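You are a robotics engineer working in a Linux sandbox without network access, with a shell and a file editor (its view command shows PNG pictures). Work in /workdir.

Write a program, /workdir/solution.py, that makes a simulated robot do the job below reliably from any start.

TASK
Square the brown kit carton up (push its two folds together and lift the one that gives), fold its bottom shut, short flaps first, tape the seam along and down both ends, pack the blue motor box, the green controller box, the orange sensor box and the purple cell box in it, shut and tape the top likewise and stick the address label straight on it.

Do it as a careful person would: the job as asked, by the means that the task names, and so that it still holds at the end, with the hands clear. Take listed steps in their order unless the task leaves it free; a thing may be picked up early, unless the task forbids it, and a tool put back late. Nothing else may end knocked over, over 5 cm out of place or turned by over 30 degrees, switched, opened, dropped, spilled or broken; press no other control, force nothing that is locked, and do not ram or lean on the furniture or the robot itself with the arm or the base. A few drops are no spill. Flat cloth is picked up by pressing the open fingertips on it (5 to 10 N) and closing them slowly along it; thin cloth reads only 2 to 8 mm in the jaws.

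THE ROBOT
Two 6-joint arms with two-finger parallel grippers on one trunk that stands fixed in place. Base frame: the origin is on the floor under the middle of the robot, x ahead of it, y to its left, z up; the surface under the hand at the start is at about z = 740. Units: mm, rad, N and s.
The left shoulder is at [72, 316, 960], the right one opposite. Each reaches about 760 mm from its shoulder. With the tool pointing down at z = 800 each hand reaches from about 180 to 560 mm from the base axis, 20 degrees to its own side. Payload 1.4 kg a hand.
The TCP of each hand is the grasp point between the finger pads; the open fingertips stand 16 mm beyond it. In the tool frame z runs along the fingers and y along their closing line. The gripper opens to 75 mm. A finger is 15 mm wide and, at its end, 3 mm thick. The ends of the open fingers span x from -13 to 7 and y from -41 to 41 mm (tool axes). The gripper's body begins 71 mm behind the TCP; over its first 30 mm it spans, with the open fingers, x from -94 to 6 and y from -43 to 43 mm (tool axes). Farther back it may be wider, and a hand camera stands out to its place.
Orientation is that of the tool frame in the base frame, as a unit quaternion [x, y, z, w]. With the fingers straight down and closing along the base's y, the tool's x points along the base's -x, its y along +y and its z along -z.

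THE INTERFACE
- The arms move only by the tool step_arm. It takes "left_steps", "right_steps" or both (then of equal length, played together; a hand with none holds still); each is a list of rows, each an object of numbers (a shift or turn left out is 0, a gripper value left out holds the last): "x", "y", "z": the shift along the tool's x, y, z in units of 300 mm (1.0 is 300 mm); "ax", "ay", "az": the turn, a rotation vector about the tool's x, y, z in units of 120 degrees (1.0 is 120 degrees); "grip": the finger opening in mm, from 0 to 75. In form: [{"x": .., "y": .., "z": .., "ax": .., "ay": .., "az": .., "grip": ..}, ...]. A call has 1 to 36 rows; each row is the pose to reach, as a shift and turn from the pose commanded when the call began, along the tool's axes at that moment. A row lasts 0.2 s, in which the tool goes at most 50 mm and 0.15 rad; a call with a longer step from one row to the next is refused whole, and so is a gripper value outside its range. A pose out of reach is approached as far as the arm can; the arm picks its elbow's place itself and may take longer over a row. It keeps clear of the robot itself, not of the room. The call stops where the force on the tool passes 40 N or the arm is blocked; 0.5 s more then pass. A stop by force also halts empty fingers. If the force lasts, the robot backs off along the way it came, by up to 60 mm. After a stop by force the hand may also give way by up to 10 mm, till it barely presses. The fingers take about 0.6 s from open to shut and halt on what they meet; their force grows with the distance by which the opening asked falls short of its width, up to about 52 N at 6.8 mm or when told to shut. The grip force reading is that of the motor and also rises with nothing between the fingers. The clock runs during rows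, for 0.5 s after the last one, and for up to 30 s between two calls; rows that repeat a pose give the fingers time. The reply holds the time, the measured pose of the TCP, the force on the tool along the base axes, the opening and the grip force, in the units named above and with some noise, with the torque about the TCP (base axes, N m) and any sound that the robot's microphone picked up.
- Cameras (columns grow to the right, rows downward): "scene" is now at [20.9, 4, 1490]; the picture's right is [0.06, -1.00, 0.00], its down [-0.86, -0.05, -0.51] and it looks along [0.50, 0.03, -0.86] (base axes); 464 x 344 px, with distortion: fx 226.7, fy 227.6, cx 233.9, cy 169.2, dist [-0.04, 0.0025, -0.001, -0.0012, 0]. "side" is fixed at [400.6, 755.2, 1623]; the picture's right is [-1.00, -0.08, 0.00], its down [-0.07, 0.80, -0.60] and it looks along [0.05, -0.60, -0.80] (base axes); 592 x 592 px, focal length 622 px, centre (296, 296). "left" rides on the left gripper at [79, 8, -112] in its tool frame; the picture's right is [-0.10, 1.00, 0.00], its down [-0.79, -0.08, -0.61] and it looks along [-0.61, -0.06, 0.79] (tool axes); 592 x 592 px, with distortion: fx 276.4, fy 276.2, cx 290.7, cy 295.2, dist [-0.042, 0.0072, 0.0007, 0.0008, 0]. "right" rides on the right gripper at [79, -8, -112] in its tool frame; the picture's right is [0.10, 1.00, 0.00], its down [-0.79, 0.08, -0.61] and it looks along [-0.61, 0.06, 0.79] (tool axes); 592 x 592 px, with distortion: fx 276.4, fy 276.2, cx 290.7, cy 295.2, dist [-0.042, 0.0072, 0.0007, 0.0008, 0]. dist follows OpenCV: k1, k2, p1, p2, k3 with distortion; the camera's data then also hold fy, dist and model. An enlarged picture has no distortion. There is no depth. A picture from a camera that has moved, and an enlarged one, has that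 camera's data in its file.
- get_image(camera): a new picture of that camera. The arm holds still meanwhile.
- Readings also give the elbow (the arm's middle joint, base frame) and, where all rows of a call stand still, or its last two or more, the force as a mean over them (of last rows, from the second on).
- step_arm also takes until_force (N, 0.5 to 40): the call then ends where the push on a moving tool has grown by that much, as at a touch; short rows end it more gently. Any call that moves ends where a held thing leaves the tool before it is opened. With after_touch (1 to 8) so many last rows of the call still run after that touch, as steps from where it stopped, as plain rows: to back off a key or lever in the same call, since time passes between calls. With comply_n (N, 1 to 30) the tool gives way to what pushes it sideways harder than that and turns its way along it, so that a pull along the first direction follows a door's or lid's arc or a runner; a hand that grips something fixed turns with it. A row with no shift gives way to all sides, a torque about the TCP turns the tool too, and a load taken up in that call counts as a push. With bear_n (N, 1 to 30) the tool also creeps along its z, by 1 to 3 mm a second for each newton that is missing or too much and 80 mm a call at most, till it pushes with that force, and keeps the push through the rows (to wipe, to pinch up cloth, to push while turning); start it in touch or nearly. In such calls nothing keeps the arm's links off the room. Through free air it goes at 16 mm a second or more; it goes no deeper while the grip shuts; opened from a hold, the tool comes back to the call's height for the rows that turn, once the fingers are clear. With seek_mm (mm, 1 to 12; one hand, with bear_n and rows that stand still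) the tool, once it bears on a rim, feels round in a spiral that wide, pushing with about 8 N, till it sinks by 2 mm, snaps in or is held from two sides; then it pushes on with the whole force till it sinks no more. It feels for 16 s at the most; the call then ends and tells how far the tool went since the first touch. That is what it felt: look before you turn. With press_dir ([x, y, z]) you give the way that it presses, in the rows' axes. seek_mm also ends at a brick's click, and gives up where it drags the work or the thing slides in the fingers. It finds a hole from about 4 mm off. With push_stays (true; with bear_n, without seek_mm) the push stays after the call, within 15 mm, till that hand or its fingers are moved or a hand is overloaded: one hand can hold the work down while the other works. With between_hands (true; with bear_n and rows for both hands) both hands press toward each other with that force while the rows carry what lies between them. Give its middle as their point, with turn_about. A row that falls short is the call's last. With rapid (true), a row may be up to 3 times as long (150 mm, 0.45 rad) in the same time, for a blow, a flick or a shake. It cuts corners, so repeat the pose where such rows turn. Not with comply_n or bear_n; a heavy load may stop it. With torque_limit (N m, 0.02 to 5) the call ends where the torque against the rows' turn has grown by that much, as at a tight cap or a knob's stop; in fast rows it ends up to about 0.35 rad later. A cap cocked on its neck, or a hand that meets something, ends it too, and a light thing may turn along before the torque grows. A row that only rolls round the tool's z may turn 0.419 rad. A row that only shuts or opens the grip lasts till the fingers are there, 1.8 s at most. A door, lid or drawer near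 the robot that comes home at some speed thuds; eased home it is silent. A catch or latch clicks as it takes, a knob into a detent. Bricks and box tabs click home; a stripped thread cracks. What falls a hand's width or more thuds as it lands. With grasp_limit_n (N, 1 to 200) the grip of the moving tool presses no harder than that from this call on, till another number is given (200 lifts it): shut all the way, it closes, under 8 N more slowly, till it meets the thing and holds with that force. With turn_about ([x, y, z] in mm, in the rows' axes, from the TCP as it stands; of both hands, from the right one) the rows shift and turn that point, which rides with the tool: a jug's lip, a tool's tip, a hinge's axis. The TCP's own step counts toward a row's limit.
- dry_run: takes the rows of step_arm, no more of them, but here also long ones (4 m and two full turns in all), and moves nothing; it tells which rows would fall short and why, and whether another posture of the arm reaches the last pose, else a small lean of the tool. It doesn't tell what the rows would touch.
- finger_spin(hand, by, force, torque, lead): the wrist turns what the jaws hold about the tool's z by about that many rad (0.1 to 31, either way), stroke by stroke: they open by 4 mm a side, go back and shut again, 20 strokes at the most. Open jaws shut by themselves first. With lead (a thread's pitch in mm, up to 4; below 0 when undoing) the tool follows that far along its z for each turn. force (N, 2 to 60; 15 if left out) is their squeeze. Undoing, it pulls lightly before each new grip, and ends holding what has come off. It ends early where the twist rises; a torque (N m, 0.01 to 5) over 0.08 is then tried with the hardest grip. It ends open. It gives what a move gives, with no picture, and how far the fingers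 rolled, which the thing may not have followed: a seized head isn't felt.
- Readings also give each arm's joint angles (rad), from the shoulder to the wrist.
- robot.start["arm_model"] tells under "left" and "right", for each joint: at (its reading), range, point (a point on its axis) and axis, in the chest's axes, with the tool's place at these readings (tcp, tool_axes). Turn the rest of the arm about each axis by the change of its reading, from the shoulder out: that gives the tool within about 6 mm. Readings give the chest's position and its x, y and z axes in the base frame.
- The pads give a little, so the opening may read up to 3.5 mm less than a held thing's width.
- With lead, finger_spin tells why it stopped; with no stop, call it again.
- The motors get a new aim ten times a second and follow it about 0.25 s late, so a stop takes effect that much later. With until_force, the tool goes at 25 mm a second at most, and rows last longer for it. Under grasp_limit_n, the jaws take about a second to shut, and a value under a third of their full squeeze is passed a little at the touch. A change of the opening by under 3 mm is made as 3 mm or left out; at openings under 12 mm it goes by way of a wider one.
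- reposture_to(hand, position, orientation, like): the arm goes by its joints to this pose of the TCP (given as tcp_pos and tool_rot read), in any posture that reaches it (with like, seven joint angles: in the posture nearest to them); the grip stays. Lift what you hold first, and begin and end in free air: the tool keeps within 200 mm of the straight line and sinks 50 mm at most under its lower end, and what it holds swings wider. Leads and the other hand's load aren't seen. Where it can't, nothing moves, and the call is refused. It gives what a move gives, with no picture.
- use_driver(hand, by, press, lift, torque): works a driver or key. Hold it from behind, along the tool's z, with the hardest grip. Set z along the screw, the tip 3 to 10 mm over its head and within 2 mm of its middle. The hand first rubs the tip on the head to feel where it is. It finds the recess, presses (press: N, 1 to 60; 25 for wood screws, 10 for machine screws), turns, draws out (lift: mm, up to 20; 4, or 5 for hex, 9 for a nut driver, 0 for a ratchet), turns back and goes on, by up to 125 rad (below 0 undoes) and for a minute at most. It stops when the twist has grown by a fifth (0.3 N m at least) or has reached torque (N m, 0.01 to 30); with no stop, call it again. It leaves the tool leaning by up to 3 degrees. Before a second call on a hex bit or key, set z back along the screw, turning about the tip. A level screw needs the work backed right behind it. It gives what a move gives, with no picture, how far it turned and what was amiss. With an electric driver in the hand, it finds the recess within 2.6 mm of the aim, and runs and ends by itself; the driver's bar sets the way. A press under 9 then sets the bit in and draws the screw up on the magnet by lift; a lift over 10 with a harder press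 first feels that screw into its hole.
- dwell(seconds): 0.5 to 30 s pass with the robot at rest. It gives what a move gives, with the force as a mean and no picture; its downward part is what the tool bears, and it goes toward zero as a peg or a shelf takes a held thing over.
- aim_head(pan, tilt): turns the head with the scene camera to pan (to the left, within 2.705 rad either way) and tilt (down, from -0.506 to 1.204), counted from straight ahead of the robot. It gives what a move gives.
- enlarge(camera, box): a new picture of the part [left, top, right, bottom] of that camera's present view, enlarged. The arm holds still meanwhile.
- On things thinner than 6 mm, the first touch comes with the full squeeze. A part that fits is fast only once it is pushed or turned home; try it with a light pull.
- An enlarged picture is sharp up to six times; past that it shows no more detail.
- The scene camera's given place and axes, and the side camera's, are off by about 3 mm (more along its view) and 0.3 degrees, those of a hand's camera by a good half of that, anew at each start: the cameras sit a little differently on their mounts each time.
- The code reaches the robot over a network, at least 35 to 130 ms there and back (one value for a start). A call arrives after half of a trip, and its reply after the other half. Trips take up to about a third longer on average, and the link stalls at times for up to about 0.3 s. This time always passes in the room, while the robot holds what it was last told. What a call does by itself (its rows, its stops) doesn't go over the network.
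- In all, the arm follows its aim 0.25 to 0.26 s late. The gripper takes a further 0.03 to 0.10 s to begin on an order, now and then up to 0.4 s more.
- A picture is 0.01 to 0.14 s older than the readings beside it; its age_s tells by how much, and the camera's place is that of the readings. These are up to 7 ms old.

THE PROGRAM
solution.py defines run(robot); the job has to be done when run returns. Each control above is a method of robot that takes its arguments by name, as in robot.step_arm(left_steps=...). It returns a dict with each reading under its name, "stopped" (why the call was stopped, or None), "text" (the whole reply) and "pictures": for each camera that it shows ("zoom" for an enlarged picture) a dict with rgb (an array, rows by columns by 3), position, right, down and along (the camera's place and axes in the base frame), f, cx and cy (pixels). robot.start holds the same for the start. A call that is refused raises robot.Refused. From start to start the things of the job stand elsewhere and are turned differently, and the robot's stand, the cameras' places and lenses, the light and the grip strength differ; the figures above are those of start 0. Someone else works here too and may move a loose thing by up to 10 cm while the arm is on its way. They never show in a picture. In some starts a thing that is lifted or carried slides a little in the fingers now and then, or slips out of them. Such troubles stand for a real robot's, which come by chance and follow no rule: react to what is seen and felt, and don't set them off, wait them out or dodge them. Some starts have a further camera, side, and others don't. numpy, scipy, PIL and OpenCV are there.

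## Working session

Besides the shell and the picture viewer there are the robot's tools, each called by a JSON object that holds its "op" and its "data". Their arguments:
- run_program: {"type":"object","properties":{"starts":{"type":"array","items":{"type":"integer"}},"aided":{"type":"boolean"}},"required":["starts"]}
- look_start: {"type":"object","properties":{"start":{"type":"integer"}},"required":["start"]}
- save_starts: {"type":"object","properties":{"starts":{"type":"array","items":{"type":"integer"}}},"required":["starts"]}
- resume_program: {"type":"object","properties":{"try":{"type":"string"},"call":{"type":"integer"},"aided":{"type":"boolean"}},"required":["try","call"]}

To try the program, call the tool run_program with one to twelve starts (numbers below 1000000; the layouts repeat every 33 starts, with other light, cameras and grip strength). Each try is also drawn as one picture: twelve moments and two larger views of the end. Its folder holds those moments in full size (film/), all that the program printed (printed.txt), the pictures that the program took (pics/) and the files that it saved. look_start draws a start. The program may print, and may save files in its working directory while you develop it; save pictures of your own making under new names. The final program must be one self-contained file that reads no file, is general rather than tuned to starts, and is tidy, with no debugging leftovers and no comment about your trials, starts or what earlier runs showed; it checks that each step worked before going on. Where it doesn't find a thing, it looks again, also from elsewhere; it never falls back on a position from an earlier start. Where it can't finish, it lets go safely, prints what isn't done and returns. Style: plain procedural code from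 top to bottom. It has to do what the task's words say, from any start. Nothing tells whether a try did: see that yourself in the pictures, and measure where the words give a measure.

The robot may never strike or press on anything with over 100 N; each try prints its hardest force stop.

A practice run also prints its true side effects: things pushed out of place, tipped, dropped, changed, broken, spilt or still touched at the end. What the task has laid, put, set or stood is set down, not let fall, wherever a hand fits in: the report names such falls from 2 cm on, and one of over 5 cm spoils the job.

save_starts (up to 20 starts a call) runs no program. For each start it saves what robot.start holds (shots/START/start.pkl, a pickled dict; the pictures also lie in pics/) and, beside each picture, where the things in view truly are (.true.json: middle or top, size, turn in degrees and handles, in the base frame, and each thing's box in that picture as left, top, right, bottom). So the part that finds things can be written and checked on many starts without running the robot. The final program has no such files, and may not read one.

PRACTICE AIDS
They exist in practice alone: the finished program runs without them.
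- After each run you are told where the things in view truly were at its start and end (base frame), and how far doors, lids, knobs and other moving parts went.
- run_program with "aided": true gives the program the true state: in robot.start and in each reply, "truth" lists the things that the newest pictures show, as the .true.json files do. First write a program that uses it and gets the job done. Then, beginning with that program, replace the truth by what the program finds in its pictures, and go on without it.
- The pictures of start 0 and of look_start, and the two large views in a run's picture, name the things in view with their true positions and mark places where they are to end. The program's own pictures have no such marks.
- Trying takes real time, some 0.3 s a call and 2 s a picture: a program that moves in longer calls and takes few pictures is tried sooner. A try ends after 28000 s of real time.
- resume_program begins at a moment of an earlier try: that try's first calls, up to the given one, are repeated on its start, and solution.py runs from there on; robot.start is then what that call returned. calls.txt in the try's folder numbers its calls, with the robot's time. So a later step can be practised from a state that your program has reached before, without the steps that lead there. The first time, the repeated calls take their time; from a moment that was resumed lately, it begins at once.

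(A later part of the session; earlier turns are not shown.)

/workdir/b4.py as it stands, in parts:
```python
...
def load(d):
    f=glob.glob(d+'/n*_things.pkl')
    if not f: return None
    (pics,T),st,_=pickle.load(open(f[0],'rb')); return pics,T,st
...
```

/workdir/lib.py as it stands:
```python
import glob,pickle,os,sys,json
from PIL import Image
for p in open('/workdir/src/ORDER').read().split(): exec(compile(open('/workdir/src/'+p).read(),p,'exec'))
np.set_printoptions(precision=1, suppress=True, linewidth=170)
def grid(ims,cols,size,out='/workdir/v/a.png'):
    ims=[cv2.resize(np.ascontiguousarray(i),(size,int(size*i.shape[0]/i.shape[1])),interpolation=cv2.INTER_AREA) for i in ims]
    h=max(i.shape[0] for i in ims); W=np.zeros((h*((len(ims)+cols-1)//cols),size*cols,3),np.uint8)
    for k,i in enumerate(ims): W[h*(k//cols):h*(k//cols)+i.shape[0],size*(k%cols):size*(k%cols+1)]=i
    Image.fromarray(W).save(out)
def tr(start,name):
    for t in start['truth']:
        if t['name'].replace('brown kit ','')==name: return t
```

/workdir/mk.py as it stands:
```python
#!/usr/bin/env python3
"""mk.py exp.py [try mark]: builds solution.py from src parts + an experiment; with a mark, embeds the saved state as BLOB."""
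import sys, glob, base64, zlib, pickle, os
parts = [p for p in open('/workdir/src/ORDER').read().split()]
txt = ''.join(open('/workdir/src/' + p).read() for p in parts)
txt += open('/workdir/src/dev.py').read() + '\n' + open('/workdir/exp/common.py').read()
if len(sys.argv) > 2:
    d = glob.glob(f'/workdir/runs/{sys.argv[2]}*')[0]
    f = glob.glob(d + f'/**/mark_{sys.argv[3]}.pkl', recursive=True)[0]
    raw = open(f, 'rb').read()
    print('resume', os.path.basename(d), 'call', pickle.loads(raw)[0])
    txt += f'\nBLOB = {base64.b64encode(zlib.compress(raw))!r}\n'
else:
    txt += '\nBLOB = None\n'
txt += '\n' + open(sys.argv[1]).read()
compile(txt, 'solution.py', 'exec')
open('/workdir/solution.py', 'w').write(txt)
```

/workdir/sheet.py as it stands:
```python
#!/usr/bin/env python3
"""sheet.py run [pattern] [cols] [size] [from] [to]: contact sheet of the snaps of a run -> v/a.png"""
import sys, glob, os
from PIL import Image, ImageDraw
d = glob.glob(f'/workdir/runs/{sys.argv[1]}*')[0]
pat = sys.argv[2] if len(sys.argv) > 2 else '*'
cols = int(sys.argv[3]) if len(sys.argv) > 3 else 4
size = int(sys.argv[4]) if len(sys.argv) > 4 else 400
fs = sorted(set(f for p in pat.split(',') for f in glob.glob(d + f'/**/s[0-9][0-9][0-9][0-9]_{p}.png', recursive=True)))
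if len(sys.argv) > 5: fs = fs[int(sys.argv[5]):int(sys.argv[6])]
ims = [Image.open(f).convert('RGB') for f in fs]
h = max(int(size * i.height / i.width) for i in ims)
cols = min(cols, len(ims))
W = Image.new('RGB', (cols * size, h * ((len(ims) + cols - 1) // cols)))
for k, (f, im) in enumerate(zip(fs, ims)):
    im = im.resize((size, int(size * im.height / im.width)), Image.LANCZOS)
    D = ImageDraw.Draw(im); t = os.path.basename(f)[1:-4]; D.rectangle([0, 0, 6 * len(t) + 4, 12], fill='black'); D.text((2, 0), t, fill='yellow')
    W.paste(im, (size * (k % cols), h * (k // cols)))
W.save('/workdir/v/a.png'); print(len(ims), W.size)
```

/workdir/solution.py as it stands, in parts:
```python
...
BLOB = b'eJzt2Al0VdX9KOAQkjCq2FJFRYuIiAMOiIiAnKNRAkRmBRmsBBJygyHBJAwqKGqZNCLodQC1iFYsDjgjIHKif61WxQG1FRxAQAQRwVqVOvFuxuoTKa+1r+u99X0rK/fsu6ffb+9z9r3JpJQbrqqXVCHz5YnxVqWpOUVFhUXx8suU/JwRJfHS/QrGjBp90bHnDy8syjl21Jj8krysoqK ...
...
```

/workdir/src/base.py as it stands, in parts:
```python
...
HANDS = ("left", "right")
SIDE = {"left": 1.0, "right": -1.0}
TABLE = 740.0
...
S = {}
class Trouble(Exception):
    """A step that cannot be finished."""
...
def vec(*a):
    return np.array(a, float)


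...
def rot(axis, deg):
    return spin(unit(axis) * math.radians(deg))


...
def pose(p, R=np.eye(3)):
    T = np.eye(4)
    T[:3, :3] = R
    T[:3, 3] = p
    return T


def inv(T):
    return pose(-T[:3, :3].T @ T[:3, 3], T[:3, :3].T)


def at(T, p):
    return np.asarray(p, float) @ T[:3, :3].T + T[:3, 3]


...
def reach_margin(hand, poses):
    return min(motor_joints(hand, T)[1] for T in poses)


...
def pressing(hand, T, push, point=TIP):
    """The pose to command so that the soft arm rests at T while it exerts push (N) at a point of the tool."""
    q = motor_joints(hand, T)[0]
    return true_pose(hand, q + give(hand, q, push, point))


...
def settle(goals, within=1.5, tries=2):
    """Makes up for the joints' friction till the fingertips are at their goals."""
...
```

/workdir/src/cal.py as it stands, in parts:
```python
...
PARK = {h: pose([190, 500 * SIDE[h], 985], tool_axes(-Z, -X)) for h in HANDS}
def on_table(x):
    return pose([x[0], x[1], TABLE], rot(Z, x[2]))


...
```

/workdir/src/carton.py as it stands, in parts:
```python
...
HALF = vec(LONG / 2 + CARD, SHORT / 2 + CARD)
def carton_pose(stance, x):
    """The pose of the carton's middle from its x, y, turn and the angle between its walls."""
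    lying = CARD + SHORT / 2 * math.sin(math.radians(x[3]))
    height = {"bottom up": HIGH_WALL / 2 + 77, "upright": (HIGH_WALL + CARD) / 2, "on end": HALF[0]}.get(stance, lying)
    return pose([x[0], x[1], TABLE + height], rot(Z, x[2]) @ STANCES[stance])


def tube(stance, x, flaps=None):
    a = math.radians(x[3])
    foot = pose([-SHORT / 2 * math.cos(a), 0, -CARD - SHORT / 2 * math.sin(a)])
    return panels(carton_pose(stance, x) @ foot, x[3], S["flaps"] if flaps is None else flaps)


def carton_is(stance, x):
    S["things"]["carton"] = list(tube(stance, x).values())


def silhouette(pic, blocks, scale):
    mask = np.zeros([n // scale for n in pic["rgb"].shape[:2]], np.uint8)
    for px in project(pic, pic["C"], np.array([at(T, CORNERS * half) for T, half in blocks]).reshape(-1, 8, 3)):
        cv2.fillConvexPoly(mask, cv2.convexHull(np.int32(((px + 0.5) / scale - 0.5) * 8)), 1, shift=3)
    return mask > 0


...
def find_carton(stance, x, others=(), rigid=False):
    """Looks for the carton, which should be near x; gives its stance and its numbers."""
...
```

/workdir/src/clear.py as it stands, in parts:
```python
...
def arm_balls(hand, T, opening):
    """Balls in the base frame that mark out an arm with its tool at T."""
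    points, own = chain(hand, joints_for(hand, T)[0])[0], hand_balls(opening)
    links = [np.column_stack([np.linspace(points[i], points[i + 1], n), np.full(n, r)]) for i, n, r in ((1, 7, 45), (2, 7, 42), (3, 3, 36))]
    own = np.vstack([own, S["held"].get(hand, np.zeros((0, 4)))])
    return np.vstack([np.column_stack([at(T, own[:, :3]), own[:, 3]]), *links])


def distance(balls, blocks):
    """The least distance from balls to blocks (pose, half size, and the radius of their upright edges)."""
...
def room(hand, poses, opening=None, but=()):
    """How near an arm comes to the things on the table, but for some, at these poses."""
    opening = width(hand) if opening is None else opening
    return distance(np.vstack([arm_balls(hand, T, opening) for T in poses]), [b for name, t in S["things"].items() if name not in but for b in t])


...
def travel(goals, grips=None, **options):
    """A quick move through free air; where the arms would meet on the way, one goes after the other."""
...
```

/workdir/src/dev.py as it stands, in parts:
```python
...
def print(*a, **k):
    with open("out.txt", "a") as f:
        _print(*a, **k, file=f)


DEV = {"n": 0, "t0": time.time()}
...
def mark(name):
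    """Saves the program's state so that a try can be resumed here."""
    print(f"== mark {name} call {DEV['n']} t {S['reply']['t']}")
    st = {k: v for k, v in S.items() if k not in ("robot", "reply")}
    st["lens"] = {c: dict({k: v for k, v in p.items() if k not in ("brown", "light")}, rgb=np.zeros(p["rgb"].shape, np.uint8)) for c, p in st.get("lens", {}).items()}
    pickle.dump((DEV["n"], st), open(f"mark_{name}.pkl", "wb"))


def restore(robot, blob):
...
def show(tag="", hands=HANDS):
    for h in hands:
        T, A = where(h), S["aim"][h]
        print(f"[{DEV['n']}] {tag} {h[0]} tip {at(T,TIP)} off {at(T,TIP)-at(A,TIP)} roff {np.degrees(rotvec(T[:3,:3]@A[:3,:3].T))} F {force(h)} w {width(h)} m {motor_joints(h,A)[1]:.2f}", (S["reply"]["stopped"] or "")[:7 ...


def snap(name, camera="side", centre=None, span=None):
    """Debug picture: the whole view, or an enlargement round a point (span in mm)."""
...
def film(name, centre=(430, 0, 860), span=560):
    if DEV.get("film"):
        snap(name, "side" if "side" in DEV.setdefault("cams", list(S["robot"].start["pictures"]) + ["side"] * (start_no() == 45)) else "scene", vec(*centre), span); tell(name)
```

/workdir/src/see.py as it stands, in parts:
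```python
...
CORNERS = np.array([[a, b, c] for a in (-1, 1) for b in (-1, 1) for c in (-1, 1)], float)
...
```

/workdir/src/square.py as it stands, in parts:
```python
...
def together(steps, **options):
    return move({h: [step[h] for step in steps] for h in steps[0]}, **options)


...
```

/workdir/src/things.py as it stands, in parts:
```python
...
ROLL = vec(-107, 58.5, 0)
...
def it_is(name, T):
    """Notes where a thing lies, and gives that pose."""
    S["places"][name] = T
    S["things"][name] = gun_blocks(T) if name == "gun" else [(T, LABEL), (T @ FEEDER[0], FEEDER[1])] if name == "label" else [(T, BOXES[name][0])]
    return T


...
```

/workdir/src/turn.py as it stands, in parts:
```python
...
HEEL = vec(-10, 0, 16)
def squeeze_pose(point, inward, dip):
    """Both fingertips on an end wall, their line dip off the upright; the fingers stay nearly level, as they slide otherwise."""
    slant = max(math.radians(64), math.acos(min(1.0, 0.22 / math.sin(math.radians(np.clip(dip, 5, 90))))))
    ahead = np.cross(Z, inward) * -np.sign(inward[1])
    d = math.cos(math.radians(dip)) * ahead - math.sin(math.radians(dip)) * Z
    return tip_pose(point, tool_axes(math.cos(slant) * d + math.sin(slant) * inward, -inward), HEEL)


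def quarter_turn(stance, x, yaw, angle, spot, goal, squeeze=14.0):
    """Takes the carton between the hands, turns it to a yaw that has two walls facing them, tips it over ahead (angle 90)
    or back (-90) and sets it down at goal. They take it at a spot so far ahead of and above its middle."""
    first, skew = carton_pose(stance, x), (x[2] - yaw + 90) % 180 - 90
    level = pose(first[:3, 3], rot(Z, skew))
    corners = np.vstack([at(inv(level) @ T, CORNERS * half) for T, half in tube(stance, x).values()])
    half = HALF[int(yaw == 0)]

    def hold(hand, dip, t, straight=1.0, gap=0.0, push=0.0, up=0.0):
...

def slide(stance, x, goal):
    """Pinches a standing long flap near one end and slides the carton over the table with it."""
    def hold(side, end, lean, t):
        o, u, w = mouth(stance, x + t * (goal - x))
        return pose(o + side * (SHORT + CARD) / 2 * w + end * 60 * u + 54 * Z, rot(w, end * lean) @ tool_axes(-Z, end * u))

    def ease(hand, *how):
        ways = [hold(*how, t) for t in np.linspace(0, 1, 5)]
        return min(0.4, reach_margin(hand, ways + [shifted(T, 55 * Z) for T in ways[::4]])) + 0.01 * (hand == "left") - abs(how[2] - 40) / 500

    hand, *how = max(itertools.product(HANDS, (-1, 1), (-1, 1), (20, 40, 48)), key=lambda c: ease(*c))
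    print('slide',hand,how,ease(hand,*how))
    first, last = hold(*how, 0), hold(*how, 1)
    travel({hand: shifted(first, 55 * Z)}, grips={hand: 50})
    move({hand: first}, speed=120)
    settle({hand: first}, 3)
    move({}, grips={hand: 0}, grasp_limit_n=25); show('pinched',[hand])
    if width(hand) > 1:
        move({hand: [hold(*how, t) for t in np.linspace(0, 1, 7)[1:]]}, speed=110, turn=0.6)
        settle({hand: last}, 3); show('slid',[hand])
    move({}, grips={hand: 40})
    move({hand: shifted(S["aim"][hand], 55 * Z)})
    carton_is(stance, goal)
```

```bash
cd /workdir && cat runs/074*/out.txt; ./sheet.py 074 '*' 3 500
```

```text
[211] down r tip [ 415.  -322.3  751.1] off [ 1.7 -0.6  3.5] roff [-0.2 -0.6 -0. ] F [ 0.  -0.5 -2. ] w 21.9 m 0.23 
[216] SEEN bottom up [424.3  12.8 -17.6  89.8] share 0.77 
[219] SEEN gun [ 428.1 -265.8   62.5] ([426.0, -271.0, 769.0], 61.0, 0)
[222] SEEN label [ 534.5 -447.8    0.4] ([529.0, -450.0, 815.0], -90.0, 0)
[225] SEEN purple [422.8 353.6  48. ] ([424.0, 353.0, 759.0], -40.0, 0)
[228] SEEN green [499.6 430.8  42. ] ([499.0, 429.0, 759.0], -49.0, 0)
[231] SEEN blue [430.4 503.3  48.4] ([431.0, 501.0, 762.0], -42.0, 0)
[234] SEEN orange [353.  424.4  39. ] ([354.0, 425.0, 760.0], -51.0, 0)
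[573.5   0.  854.9]
== mark rest call 236 t 302.8
dips {'left': (96, 24), 'right': (114, 24)} -72 {'left': np.float64(96.0), 'right': np.float64(105.0)} room [[17, 82], [24, 48]]
[241] lifted l tip [451.1 136.5 919.4] off [  7.1  32.4 -21.3] roff [5.9 0.8 2.5] F [ 1.3  9.4 -1.1] w 40.0 m 0.06 
[241] lifted r tip [452.  -16.8 913.6] off [ 20.6 -31.8 -24.3] roff [-3.9  2.8 -6.8] F [  3.6 -12.6  -2.4] w 39.8 m 0.18 
[242] li carton ([413.0, -16.0, 884.0], -1.0, 84) bbf=90.5 btf=1.0 bw=92.5 fbf=90.7 lbf=104.0 lw=87.5 rbf=99.2 rw=87.5
[243] turned l tip [411.9 145.1 914.4] off [40.8 39.7 -6.6] roff [ 3.3 -0.2 13.5] F [ 2.1 12.7 -2.8] w 40.0 m 0.20 
[243] turned r tip [397.5  -9.3 925.2] off [ 25.6 -29.5 -13.9] roff [-2.2  2.5 -7.9] F [  1.  -14.1   1.1] w 39.8 m 0.41 
[244] tu carton ([414.0, -13.0, 879.0], 3.0, 92) bbf=90.5 btf=1.0 bw=92.5 fbf=90.7 lbf=103.4 rbf=99.1 rw=87.5
[245] down l tip [411.8 144.9 886. ] off [31.8 28.9  4.7] roff [ 1.9 -3.   9.7] F [ 1.1 10.6  4.4] w 40.2 m 0.11 
[245] down r tip [398.4  -9.2 896.6] off [ 17.1 -16.9   4.4] roff [-0.6 -1.6 -4.3] F [-3.3 -9.6  2.9] w 39.8 m 0.29 
[246] do carton ([426.0, -15.0, 856.0], 40.0, 92) bbf=90.5 btf=1.0 bw=92.5 fbf=90.7 lbf=103.0 rbf=98.9 rw=87.5
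[250] SEEN on end [432.5  60.7  -0.5  89.9] share 0.61 
== mark onend call 250 t 326.1
5 (1500, 1000)
```

View /workdir/v/a.png

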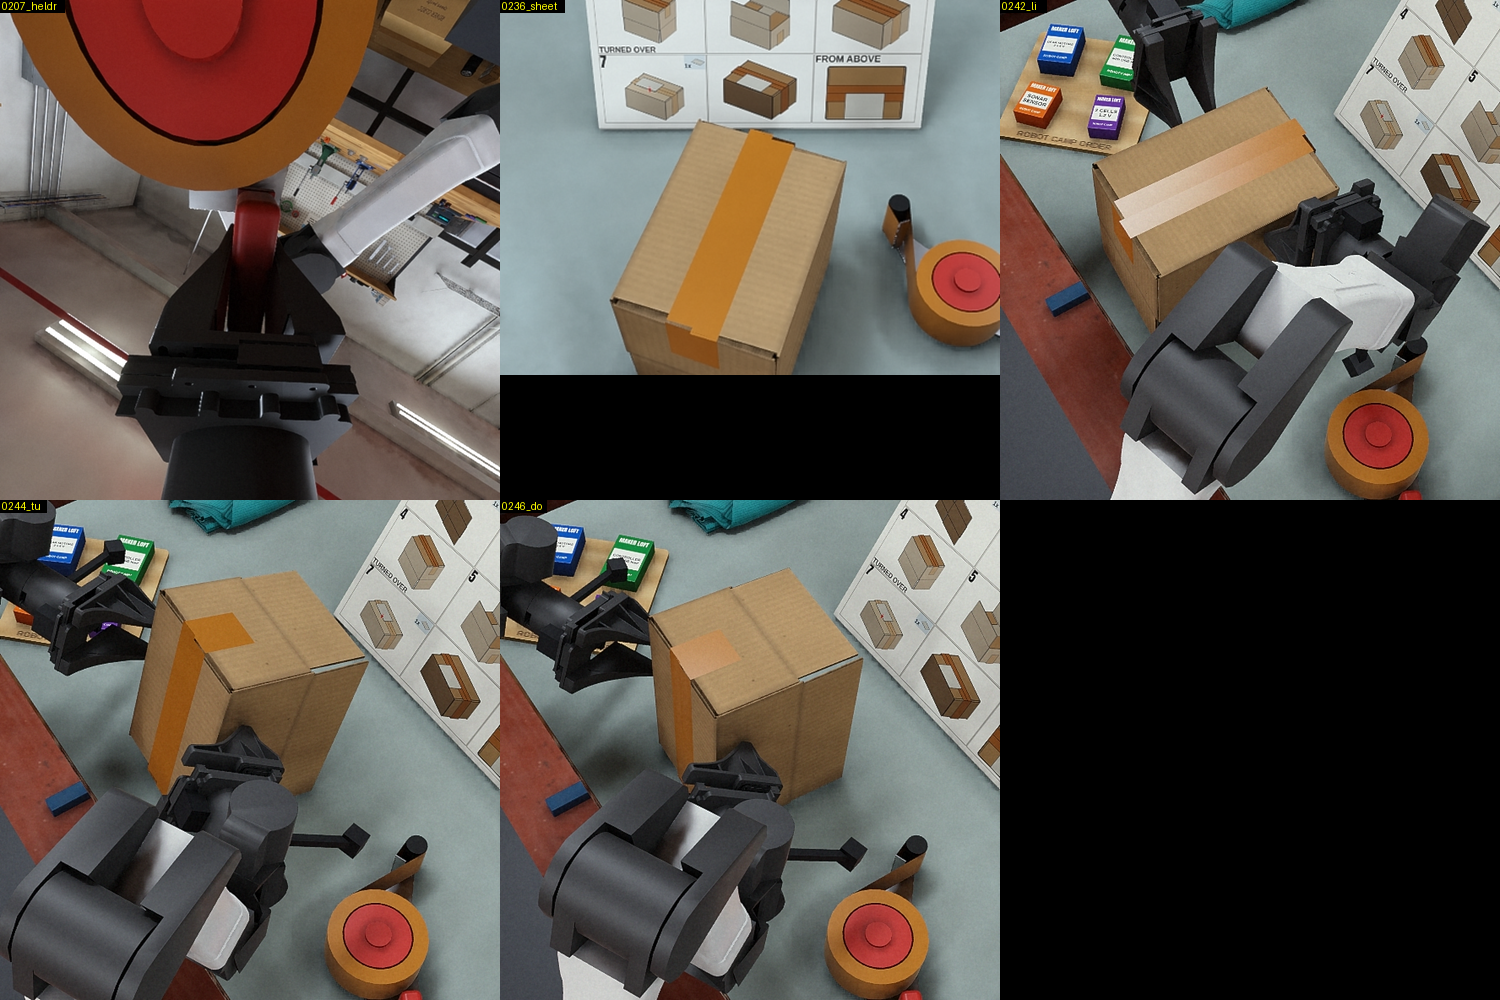

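```bash
cd /workdir && cat > lay.py <<'E'
from lib import *
A=pickle.load(open('/workdir/v/all.pkl','rb'))
def blank():
    S['error']={h:np.zeros(12) for h in HANDS}; S['load'],S['held'],S['places'],S['flaps']={},{},{},{}
    S['things']={"table": [(pose([600, 0, TABLE - 50]), vec(450, 900, 50))]}
    S['reply']={h+'_width':40 for h in HANDS}; S['aim']=dict(PARK)
def layout(k):
    blank(); L=A[k]; r=np.random.default_rng(k)
    f=L['address label']; it_is('label',pose(f['centre'],rot(Z,f['yaw']+90)))
    g=L.get('red tape gun') or {'centre':[f['centre'][0]-55+r.uniform(-25,25),f['centre'][1]+160+r.uniform(-10,25),769],'yaw':r.uniform(-7,8)}
    it_is('gun',pose(g['centre'],rot(Z,g['yaw']))@pose([141.5,-50.5,0]))
    for n in L:
        if n.endswith(' box') and 'goal' not in n: it_is(n.split()[0],pose(L[n]['centre'],rot(Z,L[n]['yaw']+90)))
    c=L.get('brown kit carton') or {'centre':[450,60,742],'yaw':-90}
    return on_table([*c['centre'][:2],c['yaw']])
E
cat > c1.py <<'E'
from lay import *
blank()
def feas(hand,point,dips,push=14):
    inward=-SIDE[hand]*Y
    return [d for d in dips if reach_margin(hand,[squeeze_pose(point-40*inward+15*Z,inward,d),pressing(hand,squeeze_pose(point-6*Z,inward,d),push*inward,HEEL),pressing(hand,squeeze_pose(point+25*Z,inward,d),push*inward,HEEL)])>0.04]
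for half in (78.5,113.5):
  for z in (820,850,880,910):
    print('half',half,'z',z,'(rows y=-40,10,60,110; cols x=340..520) left steepest/shallowest')
    for y in (-60,-20,20,60,100):
        row=[]
        for x in range(340,541,25):
            g=feas('left',vec(x,y+half,z),range(6,121,6)); row.append('%3d-%3d'%(g[0],g[-1]) if g else '   -   ')
        print('%4d'%y,' | '.join(row))
E
python3 c1.py
```

```text
half 78.5 z 820 (rows y=-40,10,60,110; cols x=340..520) left steepest/shallowest
 -60  60-120 |  48-120 |  42-120 |  36-120 |  30-120 |  24-120 |  24-120 |  18-120 |  12-120
 -20  54-120 |  48-120 |  42-120 |  36-120 |  30-120 |  24-120 |  24-120 |  18-120 |  12-114
  20  48-120 |  42-120 |  36-120 |  36-120 |  30-120 |  24-120 |  18-114 |  18-108 |  12-102
  60  36-120 |  36-120 |  30-114 |  30-108 |  24-108 |  24-102 |  18- 96 |  18- 54 |  12- 90
 100    -    |    -    |    -    |    -    |  18- 30 |  18- 30 |  18- 30 |  12- 30 |  12- 36
half 78.5 z 850 (rows y=-40,10,60,110; cols x=340..520) left steepest/shallowest
 -60  48-120 |  42-120 |  36-120 |  30-120 |  24-120 |  24-120 |  18-120 |  12-120 |   6-120
 -20  48-120 |  42-120 |  36-120 |  30-120 |  24-120 |  24-120 |  18-120 |  12-120 |   6-114
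  20  42-120 |  36-120 |  30-120 |  30-120 |  24-120 |  24-114 |  18-108 |  12-108 |  12-102
  60  36-120 |  30-114 |  30- 42 |  24-108 |  24- 48 |  18- 48 |  18- 96 |  12- 54 |   6- 60
 100    -    |    -    |    -    |  18- 18 |  18- 30 |  18- 30 |  12- 30 |  12- 30 |   6- 36
half 78.5 z 880 (rows y=-40,10,60,110; cols x=340..520) left steepest/shallowest
 -60  36-120 |  30-120 |  30-120 |  24-120 |  18-120 |  18-120 |  12-120 |   6-120 |   6-120
 -20  36-120 |  30-120 |  30-120 |  24-120 |  18-120 |  18-120 |  12-120 |   6-120 |   6-114
  20  30-120 |  30-120 |  24-120 |  24-120 |  18-114 |  18-114 |  12-108 |  12-102 |   6- 96
  60  30- 36 |  24- 36 |  24- 42 |  18- 42 |  18- 48 |  18- 48 |  12- 54 |  12- 54 |   6- 60
 100    -    |    -    |    -    |  18- 18 |  12- 30 |  12- 30 |  12- 30 |   6- 30 |   6- 36
half 78.5 z 910 (rows y=-40,10,60,110; cols x=340..520) left steepest/shallowest
 -60  24-120 |  24-120 |  18-120 |  18-120 |  12-120 |  12-120 |   6-120 |   6-120 |   6-120
 -20  24-120 |  24-120 |  24-120 |  18-120 |  12-120 |  12-120 |   6-120 |   6-114 |   6-108
  20  24-120 |  24-120 |  18-120 |  18-114 |  12-114 |  12-108 |   6-102 |   6-102 |   6- 96
  60  30- 36 |  18- 36 |  18- 42 |  18- 42 |  12- 48 |  12- 48 |   6- 54 |   6- 54 |   6- 60
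 100    -    |    -    |  12- 12 |  12- 18 |  12- 30 |  12- 30 |   6- 30 |   6- 30 |   6- 36
half 113.5 z 820 (rows y=-40,10,60,110; cols x=340..520) left steepest/shallowest
 -60  54-120 |  48-120 |  42-120 |  36-120 |  30-120 |  24-120 |  24-120 |  18-120 |  12-114
 -20  48-120 |  42-120 |  36-120 |  36-120 |  30-120 |  24-120 |  24-114 |  18-108 |  12-102
  20 114-120 |  36-120 |  36-120 |  30-114 |  24-108 |  24-102 |  18-102 |  18- 96 |  12- 90
  60    -    |    -    |    -    |  24- 24 |  24- 30 |  18- 30 |  18- 30 |  12- 36 |  12- 36
 100    -    |    -    |    -    |    -    |    -    |    -    |  12- 12 |  12- 12 |   6- 18
half 113.5 z 850 (rows y=-40,10,60,110; cols x=340..520) left steepest/shallowest
 -60  48-120 |  42-120 |  36-120 |  30-120 |  24-120 |  24-120 |  18-120 |  12-120 |   6-114
 -20  42-120 |  36-120 |  30-120 |  30-120 |  24-120 |  24-120 |  18-114 |  12-108 |  12-102
  20  36-120 |  30-114 |  30-114 |  24-108 |  24-102 |  18-102 |  18- 96 |  12- 90 |   6- 84
  60    -    |    -    |    -    |  18- 24 |  18- 30 |  18- 30 |  12- 30 |  12- 36 |   6- 36
 100    -    |    -    |    -    |    -    |    -    |    -    |  12- 12 |   6- 12 |   6- 18
half 113.5 z 880 (rows y=-40,10,60,110; cols x=340..520) left steepest/shallowest
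 -60  36-120 |  30-120 |  30-120 |  24-120 |  18-120 |  18-120 |  12-120 |   6-120 |   6-114
 -20  30-120 |  30-120 |  24-120 |  24-120 |  18-120 |  18-114 |  12-108 |  12-102 |   6-102
  20  30-114 |  24- 42 |  24-108 |  24-102 |  18-102 |  18- 96 |  12- 90 |  12- 90 |   6- 84
  60    -    |    -    |  18- 18 |  18- 24 |  12- 30 |  12- 30 |  12- 30 |   6- 36 |   6- 36
 100    -    |    -    |    -    |    -    |    -    |    -    |   6- 12 |   6- 12 |   6- 18
half 113.5 z 910 (rows y=-40,10,60,110; cols x=340..520) left steepest/shallowest
 -60  24-120 |  24-120 |  24-120 |  18-120 |  12-120 |  12-120 |   6-120 |   6-120 |   6-114
 -20  24-120 |  24-120 |  18-120 |  18-120 |  12-114 |  12-108 |   6-108 |   6-102 |   6- 96
  20  30- 36 |  18- 42 |  18- 42 |  18- 48 |  12- 54 |  12- 54 |   6- 90 |   6- 84 |   6- 78
  60    -    |    -    |  12- 18 |  12- 24 |  12- 30 |  12- 30 |   6- 30 |   6- 36 |   6- 36
 100    -    |    -    |    -    |    -    |    -    |   6-  6 |   6- 12 |   6- 12 |   6- 18
```

```bash
cd /workdir && python3 - <<'E'
s=open('src/turn.py').read()
a=s.index("def quarter_turn"); b=s.index("def slide")
s=s[:a]+'''def bearing(p):
    """The way from between the shoulders to a place, in degrees; both arms reach alike across it."""
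    return math.degrees(math.atan2(p[1], p[0] - 60))


TURNS = {"lying": ("bottom up", -90, 90, (-32, 10)), "bottom up": ("on end", 0, -90, (30, 33)), "on end": ("upright", 0, -90, (28, 28))}


def quarter_turn(stance, x, goal, squeeze=14.0):
    """Takes the carton between the hands, turns it to a yaw that has two walls facing them, tips it over ahead
    or back and sets it down at goal. They take it at a spot so far ahead of and above its middle."""
    then, yaw, angle, spot = TURNS[stance]
    first, facing = carton_pose(stance, x), bearing(goal)
    skew = (x[2] - yaw - facing + 90) % 180 - 90
    level = pose(first[:3, 3], rot(Z, facing + skew))
    corners = np.vstack([at(inv(level) @ T, CORNERS * half) for T, half in tube(stance, x).values()])
    half = HALF[int(yaw == 0)]

    def hold(hand, dip, t, straight=1.0, gap=0.0, push=0.0, up=0.0):
        R = rot(Z, facing + skew * (1 - straight)) @ rot(Y, angle * t)
        middle = vec(*(x[:2] + (t + straight) / 2 * (goal - x[:2])), TABLE + up - (corners @ R[2]).min())
        own = np.interp(straight, (0, 1), (bearing(x) + np.clip(facing + skew - bearing(x), -6, 6), facing))
        inward, front = -SIDE[hand] * R[:, 1], -SIDE[hand] * rot(Z, own) @ Y
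        shear = spot[1] / math.tan(math.radians(x[3])) if push == 0 and t == 0 and stance == "lying" else 0
        point = middle + R @ vec(spot[0], -shear, spot[1]) - (half + gap + 20 * np.linalg.norm(inward - front)) * inward
        return pressing(hand, squeeze_pose(point, front, dip), push * inward + 0.03 * up * Z, HEEL)

    def dip_at(hand, t):
        steep = (angle < 0) == (t == 0)
        for dip in range(114, 83, -3) if steep else range(12, 49, 3):
            keys = [hold(hand, dip, t, t, 40, 0, 15), hold(hand, dip, t, t, 0, squeeze, -6), hold(hand, dip, t, 1, 0, squeeze, 25)]
            if reach_margin(hand, keys) > 0.05:
                return dip
        raise Trouble("the carton is out of the hands' reach")

    ends = {h: (dip_at(h, 0), dip_at(h, 1)) for h in HANDS}
    sweep = np.sign(angle) * min(abs(angle), *(abs(b - a) for a, b in ends.values()))
    start = {h: (a + b - sweep) / 2 for h, (a, b) in ends.items()}

    def both(t, straight=1.0, **how):
        return {h: hold(h, start[h] + sweep * t, t, straight, **how) for h in HANDS}

    print('dips',ends,sweep,start,'room',[[round(room(h,[both(t,t,gap=g)[h] for g in (0,25)],40,['carton'])) for t in (0,1)] for h in HANDS])
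    travel(both(0, 0, gap=40, up=15), grips={h: 40 for h in HANDS})
    together([both(0, 0, gap=18)], speed=120)
    settle(both(0, 0, gap=18), 2.5)
    together([both(0, 0), both(0, 0, push=0.6 * squeeze), both(0, 0.5, push=0.6 * squeeze), both(0, push=squeeze), both(0, push=squeeze, up=25)], speed=80); show('lifted'); film('li')
    together([both(t, push=squeeze, up=25) for t in np.linspace(0, 1, 7)[1:]], speed=120); show('turned'); film('tu')
    together([both(1, push=squeeze * 0.7, up=-6)], speed=60); show('down'); film('do')
    together([both(1), both(1, gap=40, up=15)], speed=100)
    x = vec(*goal, facing + yaw, 90)
    carton_is(then, x)
    return then, x


'''+s[b:]
open('src/turn.py','w').write(s)
E
cat > exp/w2.py <<'E'
def run(robot):
    restore(robot,BLOB); st,x='on end',S['x']; DEV['film']=True
    st,x=quarter_turn(st,x,vec(440,60))
    st,x=find_carton(st,x,rigid=True); S['x']=x; mark('upright'); film('end')
    slide(st,x,vec(400,40,-90+7,90)); st,x=find_carton(st,vec(400,40,-83,90),rigid=True); S['x']=x; mark('slid'); film('slid')
    if S['reply']['text']:
        e=S['things']['easel'][0][0]; snap('sheet','scene',at(e,[0,-95,-90]),170); snap('sheet2','scene',at(e,[0,40,-90]),260)
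E
./mk.py exp/w2.py 074 onend && ./dry.py
```

```text
resume 074_start45 call 250
dips {'left': (108, 48), 'right': (114, 24)} -60 {'left': np.float64(108.0), 'right': np.float64(99.0)} room [[36, -3], [4, -24]]
slide left [-1, -1, 40] 0.41000000000000003
dry ok, t 21
```

```bash
cd /workdir && python3 - <<'E'
s=open('src/turn.py').read()
a=s.index("TURNS ="); b=s.index("def slide")
s=s[:a]+'''TURNS = {"lying": ("bottom up", -90, 90), "bottom up": ("on end", 0, -90), "on end": ("upright", 0, -90)}
SQUEEZE = 14.0


def plan_turn(stance, x, goal, facing, spot):
    """A quarter turn between the hands, which take the carton at a spot so far ahead of and above its middle, turn it to face
    a way, tip it over and set it down at goal. Gives how easy that is, the hands' poses along it, and the carton's numbers after it."""
    then, yaw, angle = TURNS[stance]
    skew = (x[2] - yaw - facing + 90) % 180 - 90
    level = pose(carton_pose(stance, x)[:3, 3], rot(Z, facing + skew))
    corners = np.vstack([at(inv(level) @ T, CORNERS * half) for T, half in tube(stance, x).values()])
    half, after = HALF[int(yaw == 0)], vec(*goal, facing + yaw, 90)

    def hold(hand, dip, t, straight=1.0, gap=0.0, push=0.0, up=0.0):
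        R = rot(Z, facing + skew * (1 - straight)) @ rot(Y, angle * t)
        middle = vec(*(x[:2] + (t + straight) / 2 * (goal - x[:2])), TABLE + up - (corners @ R[2]).min())
        own = np.interp(straight, (0, 1), (np.clip(facing + skew, *sorted((bearing(x) / 2 - 4, bearing(x) / 2 + 4))), facing))
        inward, front = -SIDE[hand] * R[:, 1], -SIDE[hand] * rot(Z, own) @ Y
        shear = spot[1] / math.tan(math.radians(x[3])) if push == 0 and t == 0 and stance == "lying" else 0
        point = middle + R @ vec(spot[0], -shear, spot[1]) - (half + gap + 20 * np.linalg.norm(inward - front)) * inward
        return pressing(hand, squeeze_pose(point, front, dip), push * inward + 0.03 * up * Z, HEEL)

    def dip_at(hand, t):
        for dip in range(114, 83, -6) if (angle < 0) == (t == 0) else range(15, 46, 6):
            if all(reach_margin(hand, [hold(hand, dip, t, *how)]) > 0.05 for how in ((t, 35, 0, 15), (1, 0, SQUEEZE, -6 * t), (1, 0, SQUEEZE, 25))):
                return dip

    ends = {h: (dip_at(h, 0), dip_at(h, 1)) for h in HANDS}
    if None in ends["left"] + ends["right"]:
        return -1000, None, None
    sweep = np.sign(angle) * min(78, *(abs(b - a) for a, b in ends.values()))

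    def both(t, straight=1.0, **how):
        return {h: hold(h, (sum(ends[h]) - sweep) / 2 + sweep * t, t, straight, **how) for h in HANDS}

    keys = [both(0, 0, gap=20), both(0), both(1), both(1, gap=20)]
    free = min(12, carton_room(then, after) - 5, *(room(h, [k[h] for k in keys], 40, ["carton"]) for h in HANDS))
    DEV['info']=(ends,sweep,round(free))
    return free + min(0.3 * abs(sweep), 1.5 * (abs(sweep) - 54)), both, after


def quarter_turn(stance, x, near):
    """Tips the carton over between the hands to its next stance, near a place; gives that stance and its numbers."""
    spots = {"lying": [(-32, 10), (-32, 30)], "bottom up": [(30, 33)], "on end": [(28, 28), (28, 8)]}[stance]
    best = -1000, None, None
    for dx, dy, share, spot in itertools.product((0, -20, 25, 50), (0, -25, 25), (0.3, 0.8), spots):
        goal = near + (dx, dy)
        score, both, after = plan_turn(stance, x, goal, share * bearing(goal), spot)
        if score - 0.04 * math.hypot(dx, dy) > best[0]:
            best = score - 0.04 * math.hypot(dx, dy), both, after; DEV['best']=(round(score),DEV['info'],after,spot)
    _, both, after = best
    if both is None:
        raise Trouble("the carton is out of the hands' reach")
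    print('turn',stance,DEV['best'])
    travel(both(0, 0, gap=35, up=15), grips={h: 40 for h in HANDS})
    together([both(0, 0, gap=18)], speed=120)
    settle(both(0, 0, gap=18), 2.5)
    together([both(0, 0), both(0, 0, push=0.6 * SQUEEZE), both(0, 0.5, push=0.6 * SQUEEZE), both(0, push=SQUEEZE), both(0, push=SQUEEZE, up=25)], speed=80); show('lifted'); film('li')
    together([both(t, push=SQUEEZE, up=25) for t in np.linspace(0, 1, 7)[1:]], speed=120); show('turned'); film('tu')
    together([both(1, push=SQUEEZE * 0.7, up=-6)], speed=60); show('down'); film('do')
    together([both(1), both(1, gap=35, up=15)], speed=100)
    carton_is(TURNS[stance][0], after)
    return TURNS[stance][0], after


'''+s[b:]
open('src/turn.py','w').write(s)
s=open('src/carton.py').read()
s=s.replace('''def silhouette(''','''def carton_room(stance, x, flaps=None):
    """How near the carton would be to the other things."""
    spots = np.array([[a, b, 0] for a in np.linspace(-1, 1, 5) for b in (-1, 1)])
    points = np.vstack([at(T, spots * half) for T, half in tube(stance, x, flaps).values()])
    return distance(np.pad(points, ((0, 0), (0, 1))), [b for name, t in S["things"].items() if name not in ("table", "carton") for b in t])


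def silhouette(''')
open('src/carton.py','w').write(s)
E
sed -i 's/vec(440,60)/vec(430,60)/' exp/w2.py; ./mk.py exp/w2.py 074 onend && time ./dry.py
```

```text
resume 074_start45 call 250
turn on end (8, ({'left': (102, 27), 'right': (114, 21)}, np.int64(-75), -15), array([480. ,  60. ,   2.4,  90. ]), (28, 8))
slide left [-1, -1, 40] 0.41000000000000003
dry ok, t 22
real	0m3.965s
user	0m4.113s
sys	0m0.044s
```

```bash
cd /workdir && sed -i 's/vec(430,60)/vec(435,90)/' exp/w2.py; ./mk.py exp/w2.py 074 onend && time ./dry.py
```

```text
resume 074_start45 call 250
turn on end (7, ({'left': (102, 33), 'right': (114, 33)}, np.int64(-69), -14), array([415. ,  90. ,   4.3,  90. ]), (28, 8))
slide left [-1, -1, 40] 0.41000000000000003
dry ok, t 22
real	0m4.446s
user	0m4.579s
sys	0m0.060s
```

```bash
cd /workdir && cat > c2.py <<'E'
from lay import *
DEV={}
n,st=pickle.load(open(glob.glob('runs/074*/mark_onend.pkl')[0],'rb')); S.update(st); S['reply']={h+'_width':40 for h in HANDS}
print({k:T[:3,3] for k,T in S['places'].items()}, 'roll',at(S['places']['gun'],ROLL))
for goal,f,spot in (((415,90),4,(28,8)),((415,90),4,(28,28)),((460,90),4,(28,28)),((480,60),2,(28,28)),((480,60),2,(36,28))):
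    sc,both,after=plan_turn('on end',S['x'],vec(*goal),f,spot)
    if both is None: print(goal,None); continue
    print(goal,spot,DEV['info'],'carton',round(carton_room('upright',after)))
    for k in (both(0,0,gap=20),both(0),both(1),both(1,gap=20)):
        for h in HANDS:
            B=arm_balls(h,k[h],40); d=[(round(distance(B[i:i+1],t)),n,i) for n,t in S['things'].items() if n!='carton' for i in range(len(B))]; m=min(d)
            print('   ',h[0],m,B[m[2]],at(inv(k[h]),B[m[2],:3]),end='')
        print()
E
python3 c2.py
```

```text
{'gun': array([ 538.3, -163.7,  769. ]), 'label': array([ 534.5, -447.8,  815. ]), 'purple': array([422.8, 353.6, 759. ]), 'green': array([499.6, 430.8, 759. ]), 'blue': array([430.4, 503.3, 762. ]), 'orange': array([353. , 424.4, 760. ])} roll [ 437.  -231.5  769. ]Traceback (most recent call last):
  File "/workdir/c2.py", line 6, in <module>
    sc,both,after=plan_turn('on end',S['x'],vec(*goal),f,spot)
                  ~~~~~~~~~^^^^^^^^^^^^^^^^^^^^^^^^^^^^^^^^^^^
  File "turn.py", line 58, in plan_turn
NameError: name 'DEV' is not defined
```

```bash
cd /workdir && cat >> lib.py <<'E'
DEV={}
for _n in ('note','report','report_thing','show','snap','tell','film','mark'): globals()[_n]=lambda *a,**k: None
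E
sed -i '/^DEV={}/d' c2.py; python3 c2.py
```

```text
{'gun': array([ 538.3, -163.7,  769. ]), 'label': array([ 534.5, -447.8,  815. ]), 'purple': array([422.8, 353.6, 759. ]), 'green': array([499.6, 430.8, 759. ]), 'blue': array([430.4, 503.3, 762. ]), 'orange': array([353. , 424.4, 760. ])} roll [ 437.  -231.5  769. ]
(415, 90) (28, 8) ({'left': (102, 33), 'right': (114, 33)}, np.int64(-69), -14) carton -7
    l (22, 'purple', 62) [447.6 308.5 805.3  23. ] [  79.    0. -117.]    r (-14, 'gun', 62) [ 443.6 -187.9  806.9   23. ] [  79.    0. -117.]
    l (15, 'purple', 62) [423.6 303.7 805.3  23. ] [  79.   -0. -117.]    r (5, 'gun', 62) [ 449.9 -151.2  806.9   23. ] [  79.    0. -117.]
    l (12, 'purple', 62) [413.6 326.6 805.   23. ] [  79.    0. -117.]    r (13, 'gun', 62) [ 452.  -142.2  797.1   23. ] [  79.    0. -117.]
    l (12, 'purple', 62) [412.2 346.5 805.   23. ] [  79.    0. -117.]    r (-7, 'gun', 62) [ 453.4 -162.2  797.1   23. ] [  79.    0. -117.]
(415, 90) None
(460, 90) (28, 28) ({'left': (102, 33), 'right': (114, 27)}, np.int64(-69), -25) carton -20
    l (39, 'purple', 62) [447.6 308.5 825.3  23. ] [  79.   -0. -117.]    r (5, 'gun', 62) [ 446.5 -187.9  826.    23. ] [  79.    0. -117.]
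    l (40, 'purple', 62) [446.2 303.7 825.3  23. ] [  79.    0. -117.]    r (18, 'gun', 62) [ 475.3 -151.   826.    23. ] [  79.    0. -117.]
    l (14, 'purple', 62) [438.6 325.2 805.   23. ] [  79.    0. -117.]    r (10, 'easel', 62) [ 474.9 -144.7  801.    23. ] [  79.    0. -117.]
    l (12, 'purple', 62) [437.2 345.1 805.   23. ] [  79.    0. -117.]    r (-3, 'gun', 62) [ 476.3 -164.6  801.    23. ] [  79.   -0. -117.]
(480, 60) (28, 28) ({'left': (102, 33), 'right': (114, 27)}, np.int64(-69), -20) carton -8
    l (39, 'purple', 62) [447.6 308.5 825.3  23. ] [  79.   -0. -117.]    r (5, 'gun', 62) [ 446.5 -187.9  826.    23. ] [  79.    0. -117.]
    l (29, 'easel', 33) [524.6 202.4 869.2   0. ] [  6.  47. -43.]    r (10, 'gun', 62) [ 477.4 -166.9  826.    23. ] [  79.   -0. -117.]
    l (19, 'easel', 62) [466.9 295.8 805.   23. ] [  79.    0. -117.]    r (-17, 'gun', 62) [ 486.7 -175.1  801.    23. ] [  79.    0. -117.]
    l (20, 'easel', 62) [466.2 315.8 805.   23. ] [  79.    0. -117.]    r (-20, 'gun', 62) [ 487.4 -195.   801.    23. ] [  79.    0. -117.]
(480, 60) (36, 28) ({'left': (102, 33), 'right': (114, 27)}, np.int64(-69), -13) carton -8
    l (38, 'easel', 33) [514.  220.8 869.2   0. ] [  6.  47. -43.]    r (5, 'gun', 62) [ 454.5 -188.   826.    23. ] [  79.    0. -117.]
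    l (22, 'easel', 33) [532.6 202.7 869.2   0. ] [  6.  47. -43.]    r (7, 'gun', 62) [ 485.4 -166.6  826.    23. ] [  79.    0. -117.]
    l (24, 'easel', 62) [466.9 295.8 813.   23. ] [  79.    0. -117.]    r (-11, 'gun', 62) [ 486.7 -175.1  809.    23. ] [  79.    0. -117.]
    l (24, 'easel', 62) [466.2 315.8 813.   23. ] [  79.    0. -117.]    r (-12, 'gun', 62) [ 487.4 -195.   809.    23. ] [  79.    0. -117.]
```

```bash
cd /workdir && sed -i 's/\[(28, 28), (28, 8)\]/[(31, 28), (31, 10)]/' src/turn.py && cat > exp/w2.py <<'E'
def run(robot):
    restore(robot,BLOB); st,x='on end',S['x']; DEV['film']=True
    S["things"]["easel"] = [(pose([670, 0, TABLE], rot(Y, 33)) @ pose([20, 0, 150]), vec(20, 350, 160))]
    st,x=quarter_turn(st,x,vec(435,70))
    st,x=find_carton(st,x,rigid=True); S['x']=x; mark('upright'); film('end')
    slide(st,x,vec(400,40,-90+7,90)); st,x=find_carton(st,vec(400,40,-83,90),rigid=True); S['x']=x; mark('slid'); film('slid')
    if S['reply']['text']:
        snap('sheet','scene',vec(730,-80,790),200); snap('sheet2','scene',vec(760,40,830),480)
E
./mk.py exp/w2.py 074 onend && time ./dry.py
```

```text
resume 074_start45 call 250
turn on end (21, ({'left': (102, 33), 'right': (114, 27)}, np.int64(-69), 1), array([460.,  95.,   4.,  90.]), (31, 28))
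slide left [-1, -1, 40] 0.41000000000000003
dry ok, t 22
real	0m3.191s
user	0m3.336s
sys	0m0.052s
```

{"op": "resume_program", "data": {"try": "074_start45", "call": 250, "aided": true}}

```text
start 45: the program ran to its end; ended at 374 s after 26 calls; force stops 0; side effects: none; picture: runs/075_start45/film.png
truly, at the start (base frame, mm): brown kit carton middle [479.0, 34.0, 742.0], turned -90.0 degrees; blue motor box middle [431.0, 501.0, 762.0], turned -42.0 degrees; brown kit carton inside top [435.0, 34.0, 818.0], turned -90.0 degrees; green controller box middle [499.0, 429.0, 759.0], turned -49.0 degrees; orange sensor box middle [354.0, 425.0, 760.0], turned -51.0 degrees; purple cell box middle [424.0, 353.0, 759.0], turned -40.0 degrees; address label middle [529.0, -450.0, 815.0], turned -90.0 degrees; red tape gun middle [476.0, -295.0, 769.0], turned 0.0 degrees; label feeder middle [555.0, -450.0, 777.0], turned -90.0 degrees; brown kit carton right bottom flap middle [394.0, -151.0, 744.0], turned to -0.0 degrees (shut 90.0, open 0.0); order board middle [425.0, 425.0, 744.0], turned -45.0 degrees; brown kit carton back bottom flap middle [390.0, -116.0, 751.0], turned to 0.0 degrees (shut 90.0, open 0.0); brown kit carton right wall middle [479.0, -151.0, 744.0], turned to 2.0 degrees (shut 90.0, open 0.0); brown kit carton back wall middle [479.0, -116.0, 751.0], turned to 178.0 degrees (shut 90.0, open 0.0); brown kit carton back top flap middle [568.0, -116.0, 751.0], turned to 0.0 degrees (shut 90.0, open 0.0)
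truly, at the end (base frame, mm): brown kit carton middle [324.0, 28.0, 792.0], turned 97.0 degrees; blue motor box middle [431.0, 501.0, 762.0], turned -42.0 degrees; green controller box middle [499.0, 429.0, 759.0], turned -49.0 degrees; orange sensor box middle [354.0, 425.0, 760.0], turned -51.0 degrees; purple cell box middle [424.0, 353.0, 759.0], turned -40.0 degrees; address label middle [529.0, -450.0, 815.0], turned -90.0 degrees; order board middle [425.0, 425.0, 744.0], turned -45.0 degrees; red tape gun middle [426.0, -271.0, 769.0], turned 61.0 degrees; brown kit carton right top flap middle [386.0, 151.0, 877.0], turned to 0.9 degrees (shut 90.0, open 0.0); label feeder middle [555.0, -450.0, 777.0], turned -90.0 degrees; brown kit carton right wall middle [386.0, 152.0, 792.0], turned to 87.5 degrees (shut 90.0, open 0.0)
truly, parts that move: brown kit carton right bottom flap turns from 90 (shut) to 0 (open) degrees: -0 at the start, -0 to 99.2 on the way, 97 at the end; brown kit carton back bottom flap turns from 90 (shut) to 0 (open) degrees: 0 at the start, 0 to 90.6 on the way, 90.5 at the end; brown kit carton right wall turns from 90 (shut) to 0 (open) degrees: 2 at the start, 2 to 87.5 on the way, 87.5 at the end; brown kit carton back wall turns from 90 (shut) to 0 (open) degrees: 178 at the start, 92.5 to 178 on the way, 92.5 at the end; brown kit carton back top flap turns from 90 (shut) to 0 (open) degrees: 0 at the start, 0 to 1.5 on the way, 1 at the end; brown kit carton left bottom flap turns from 90 (shut) to 0 (open) degrees: 104.6 at the start, 100.4 to 104.6 on the way, 100.4 at the end; brown kit carton front bottom flap turns from 90 (shut) to 0 (open) degrees: 90.7 at the start, 90.6 to 90.7 on the way, 90.6 at the end; brown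 kit carton left wall turns from 90 (shut) to 0 (open) degrees: 87.5 at the start, 87.5 to 87.5 on the way, 87.5 at the end
```

```bash
cd /workdir && cat runs/075*/out.txt; ./sheet.py 075 '*' 4 450
```

```text
turn on end (21, ({'left': (102, 33), 'right': (114, 27)}, np.int64(-69), 1), array([460.,  95.,   4.,  90.]), (31, 28))
[254] lifted l tip [468.7 155.  902.4] off [  5.3  32.6 -19.7] roff [6.3 1.1 2.2] F [ 4.5 11.8 -1. ] w 40.0 m 0.06 
[254] lifted r tip [480.9   2.6 890.4] off [ 27.6 -38.3 -29.7] roff [-4.9  2.2 -7.4] F [ -0.3 -10.2  -1.9] w 39.8 m 0.14 
[255] li carton ([447.0, 0.0, 867.0], -96.0, 86) bbf=90.5 btf=1.0 bw=92.5 fbf=90.6 lbf=102.6 rbf=98.6 rw=87.5
[256] turned l tip [435.5 173.2 855.8] off [31.2 37.7 -5.6] roff [ 4.1 -1.  10.7] F [-0.3 13.5  1. ] w 40.0 m 0.23 
[256] turned r tip [447.3  19.5 862.7] off [ 40.9 -38.4 -13.6] roff [ -2.8   1.4 -10.5] F [ -0.9 -15.1   4.1] w 39.8 m 0.37 
[257] tu carton ([458.0, 17.0, 822.0], -178.0, 91) bbf=90.5 btf=1.0 bw=92.5 fbf=90.6 lbf=101.9 lw=87.5 rbf=98.1 rw=87.5
[258] down l tip [430.7 171.3 821.4] off [18.9 24.2 -0.3] roff [ 2.9 -1.6  6.6] F [-2.5  8.9  4.6] w 40.0 m 0.23 
[258] down r tip [445.4  17.6 827.2] off [ 28.1 -26.5  -3.1] roff [-1.5 -0.3 -7.7] F [-0.6 -9.2  3.9] w 39.8 m 0.30 
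[259] do carton ([468.0, 16.0, 792.0], -176.0, 90) bbf=90.5 btf=1.0 bw=92.5 fbf=90.6 lbf=101.5 lw=87.5 rbf=97.8 rw=87.5
[263] SEEN upright [462.3  94.6   3.5  90. ] share 0.55 
== mark upright call 263 t 350.7
[264] end carton ([468.0, 16.0, 792.0], -177.0, 90) btf=1.0
slide left [-1, -1, 40] 0.41000000000000003
[268] pinched l tip [420.8  15.9 883.8] off [ 0.5 -1.5 -0. ] roff [-0.1 -0.3  0. ] F [-1.   0.4  0.3] w 3.0 m 0.93 
[269] slid l tip [318.8  79.1 886.7] off [0.7 1.4 0.3] roff [ 0.3 -0.3  0.3] F [-3.6  1.3 -1.4] w 3.0 m 0.77 
[273] SEEN upright [401.5  41.4 -82.2  89.9] share 0.57 TRUE upright [399.8  40.8  97.1  87.5] rms 0.3 err [   1.7    0.6 -179.3    2.4]
== mark slid call 273 t 371.9
[274] slid carton ([324.0, 28.0, 792.0], 97.0, 90) rw=87.5
7 (1800, 900)
```

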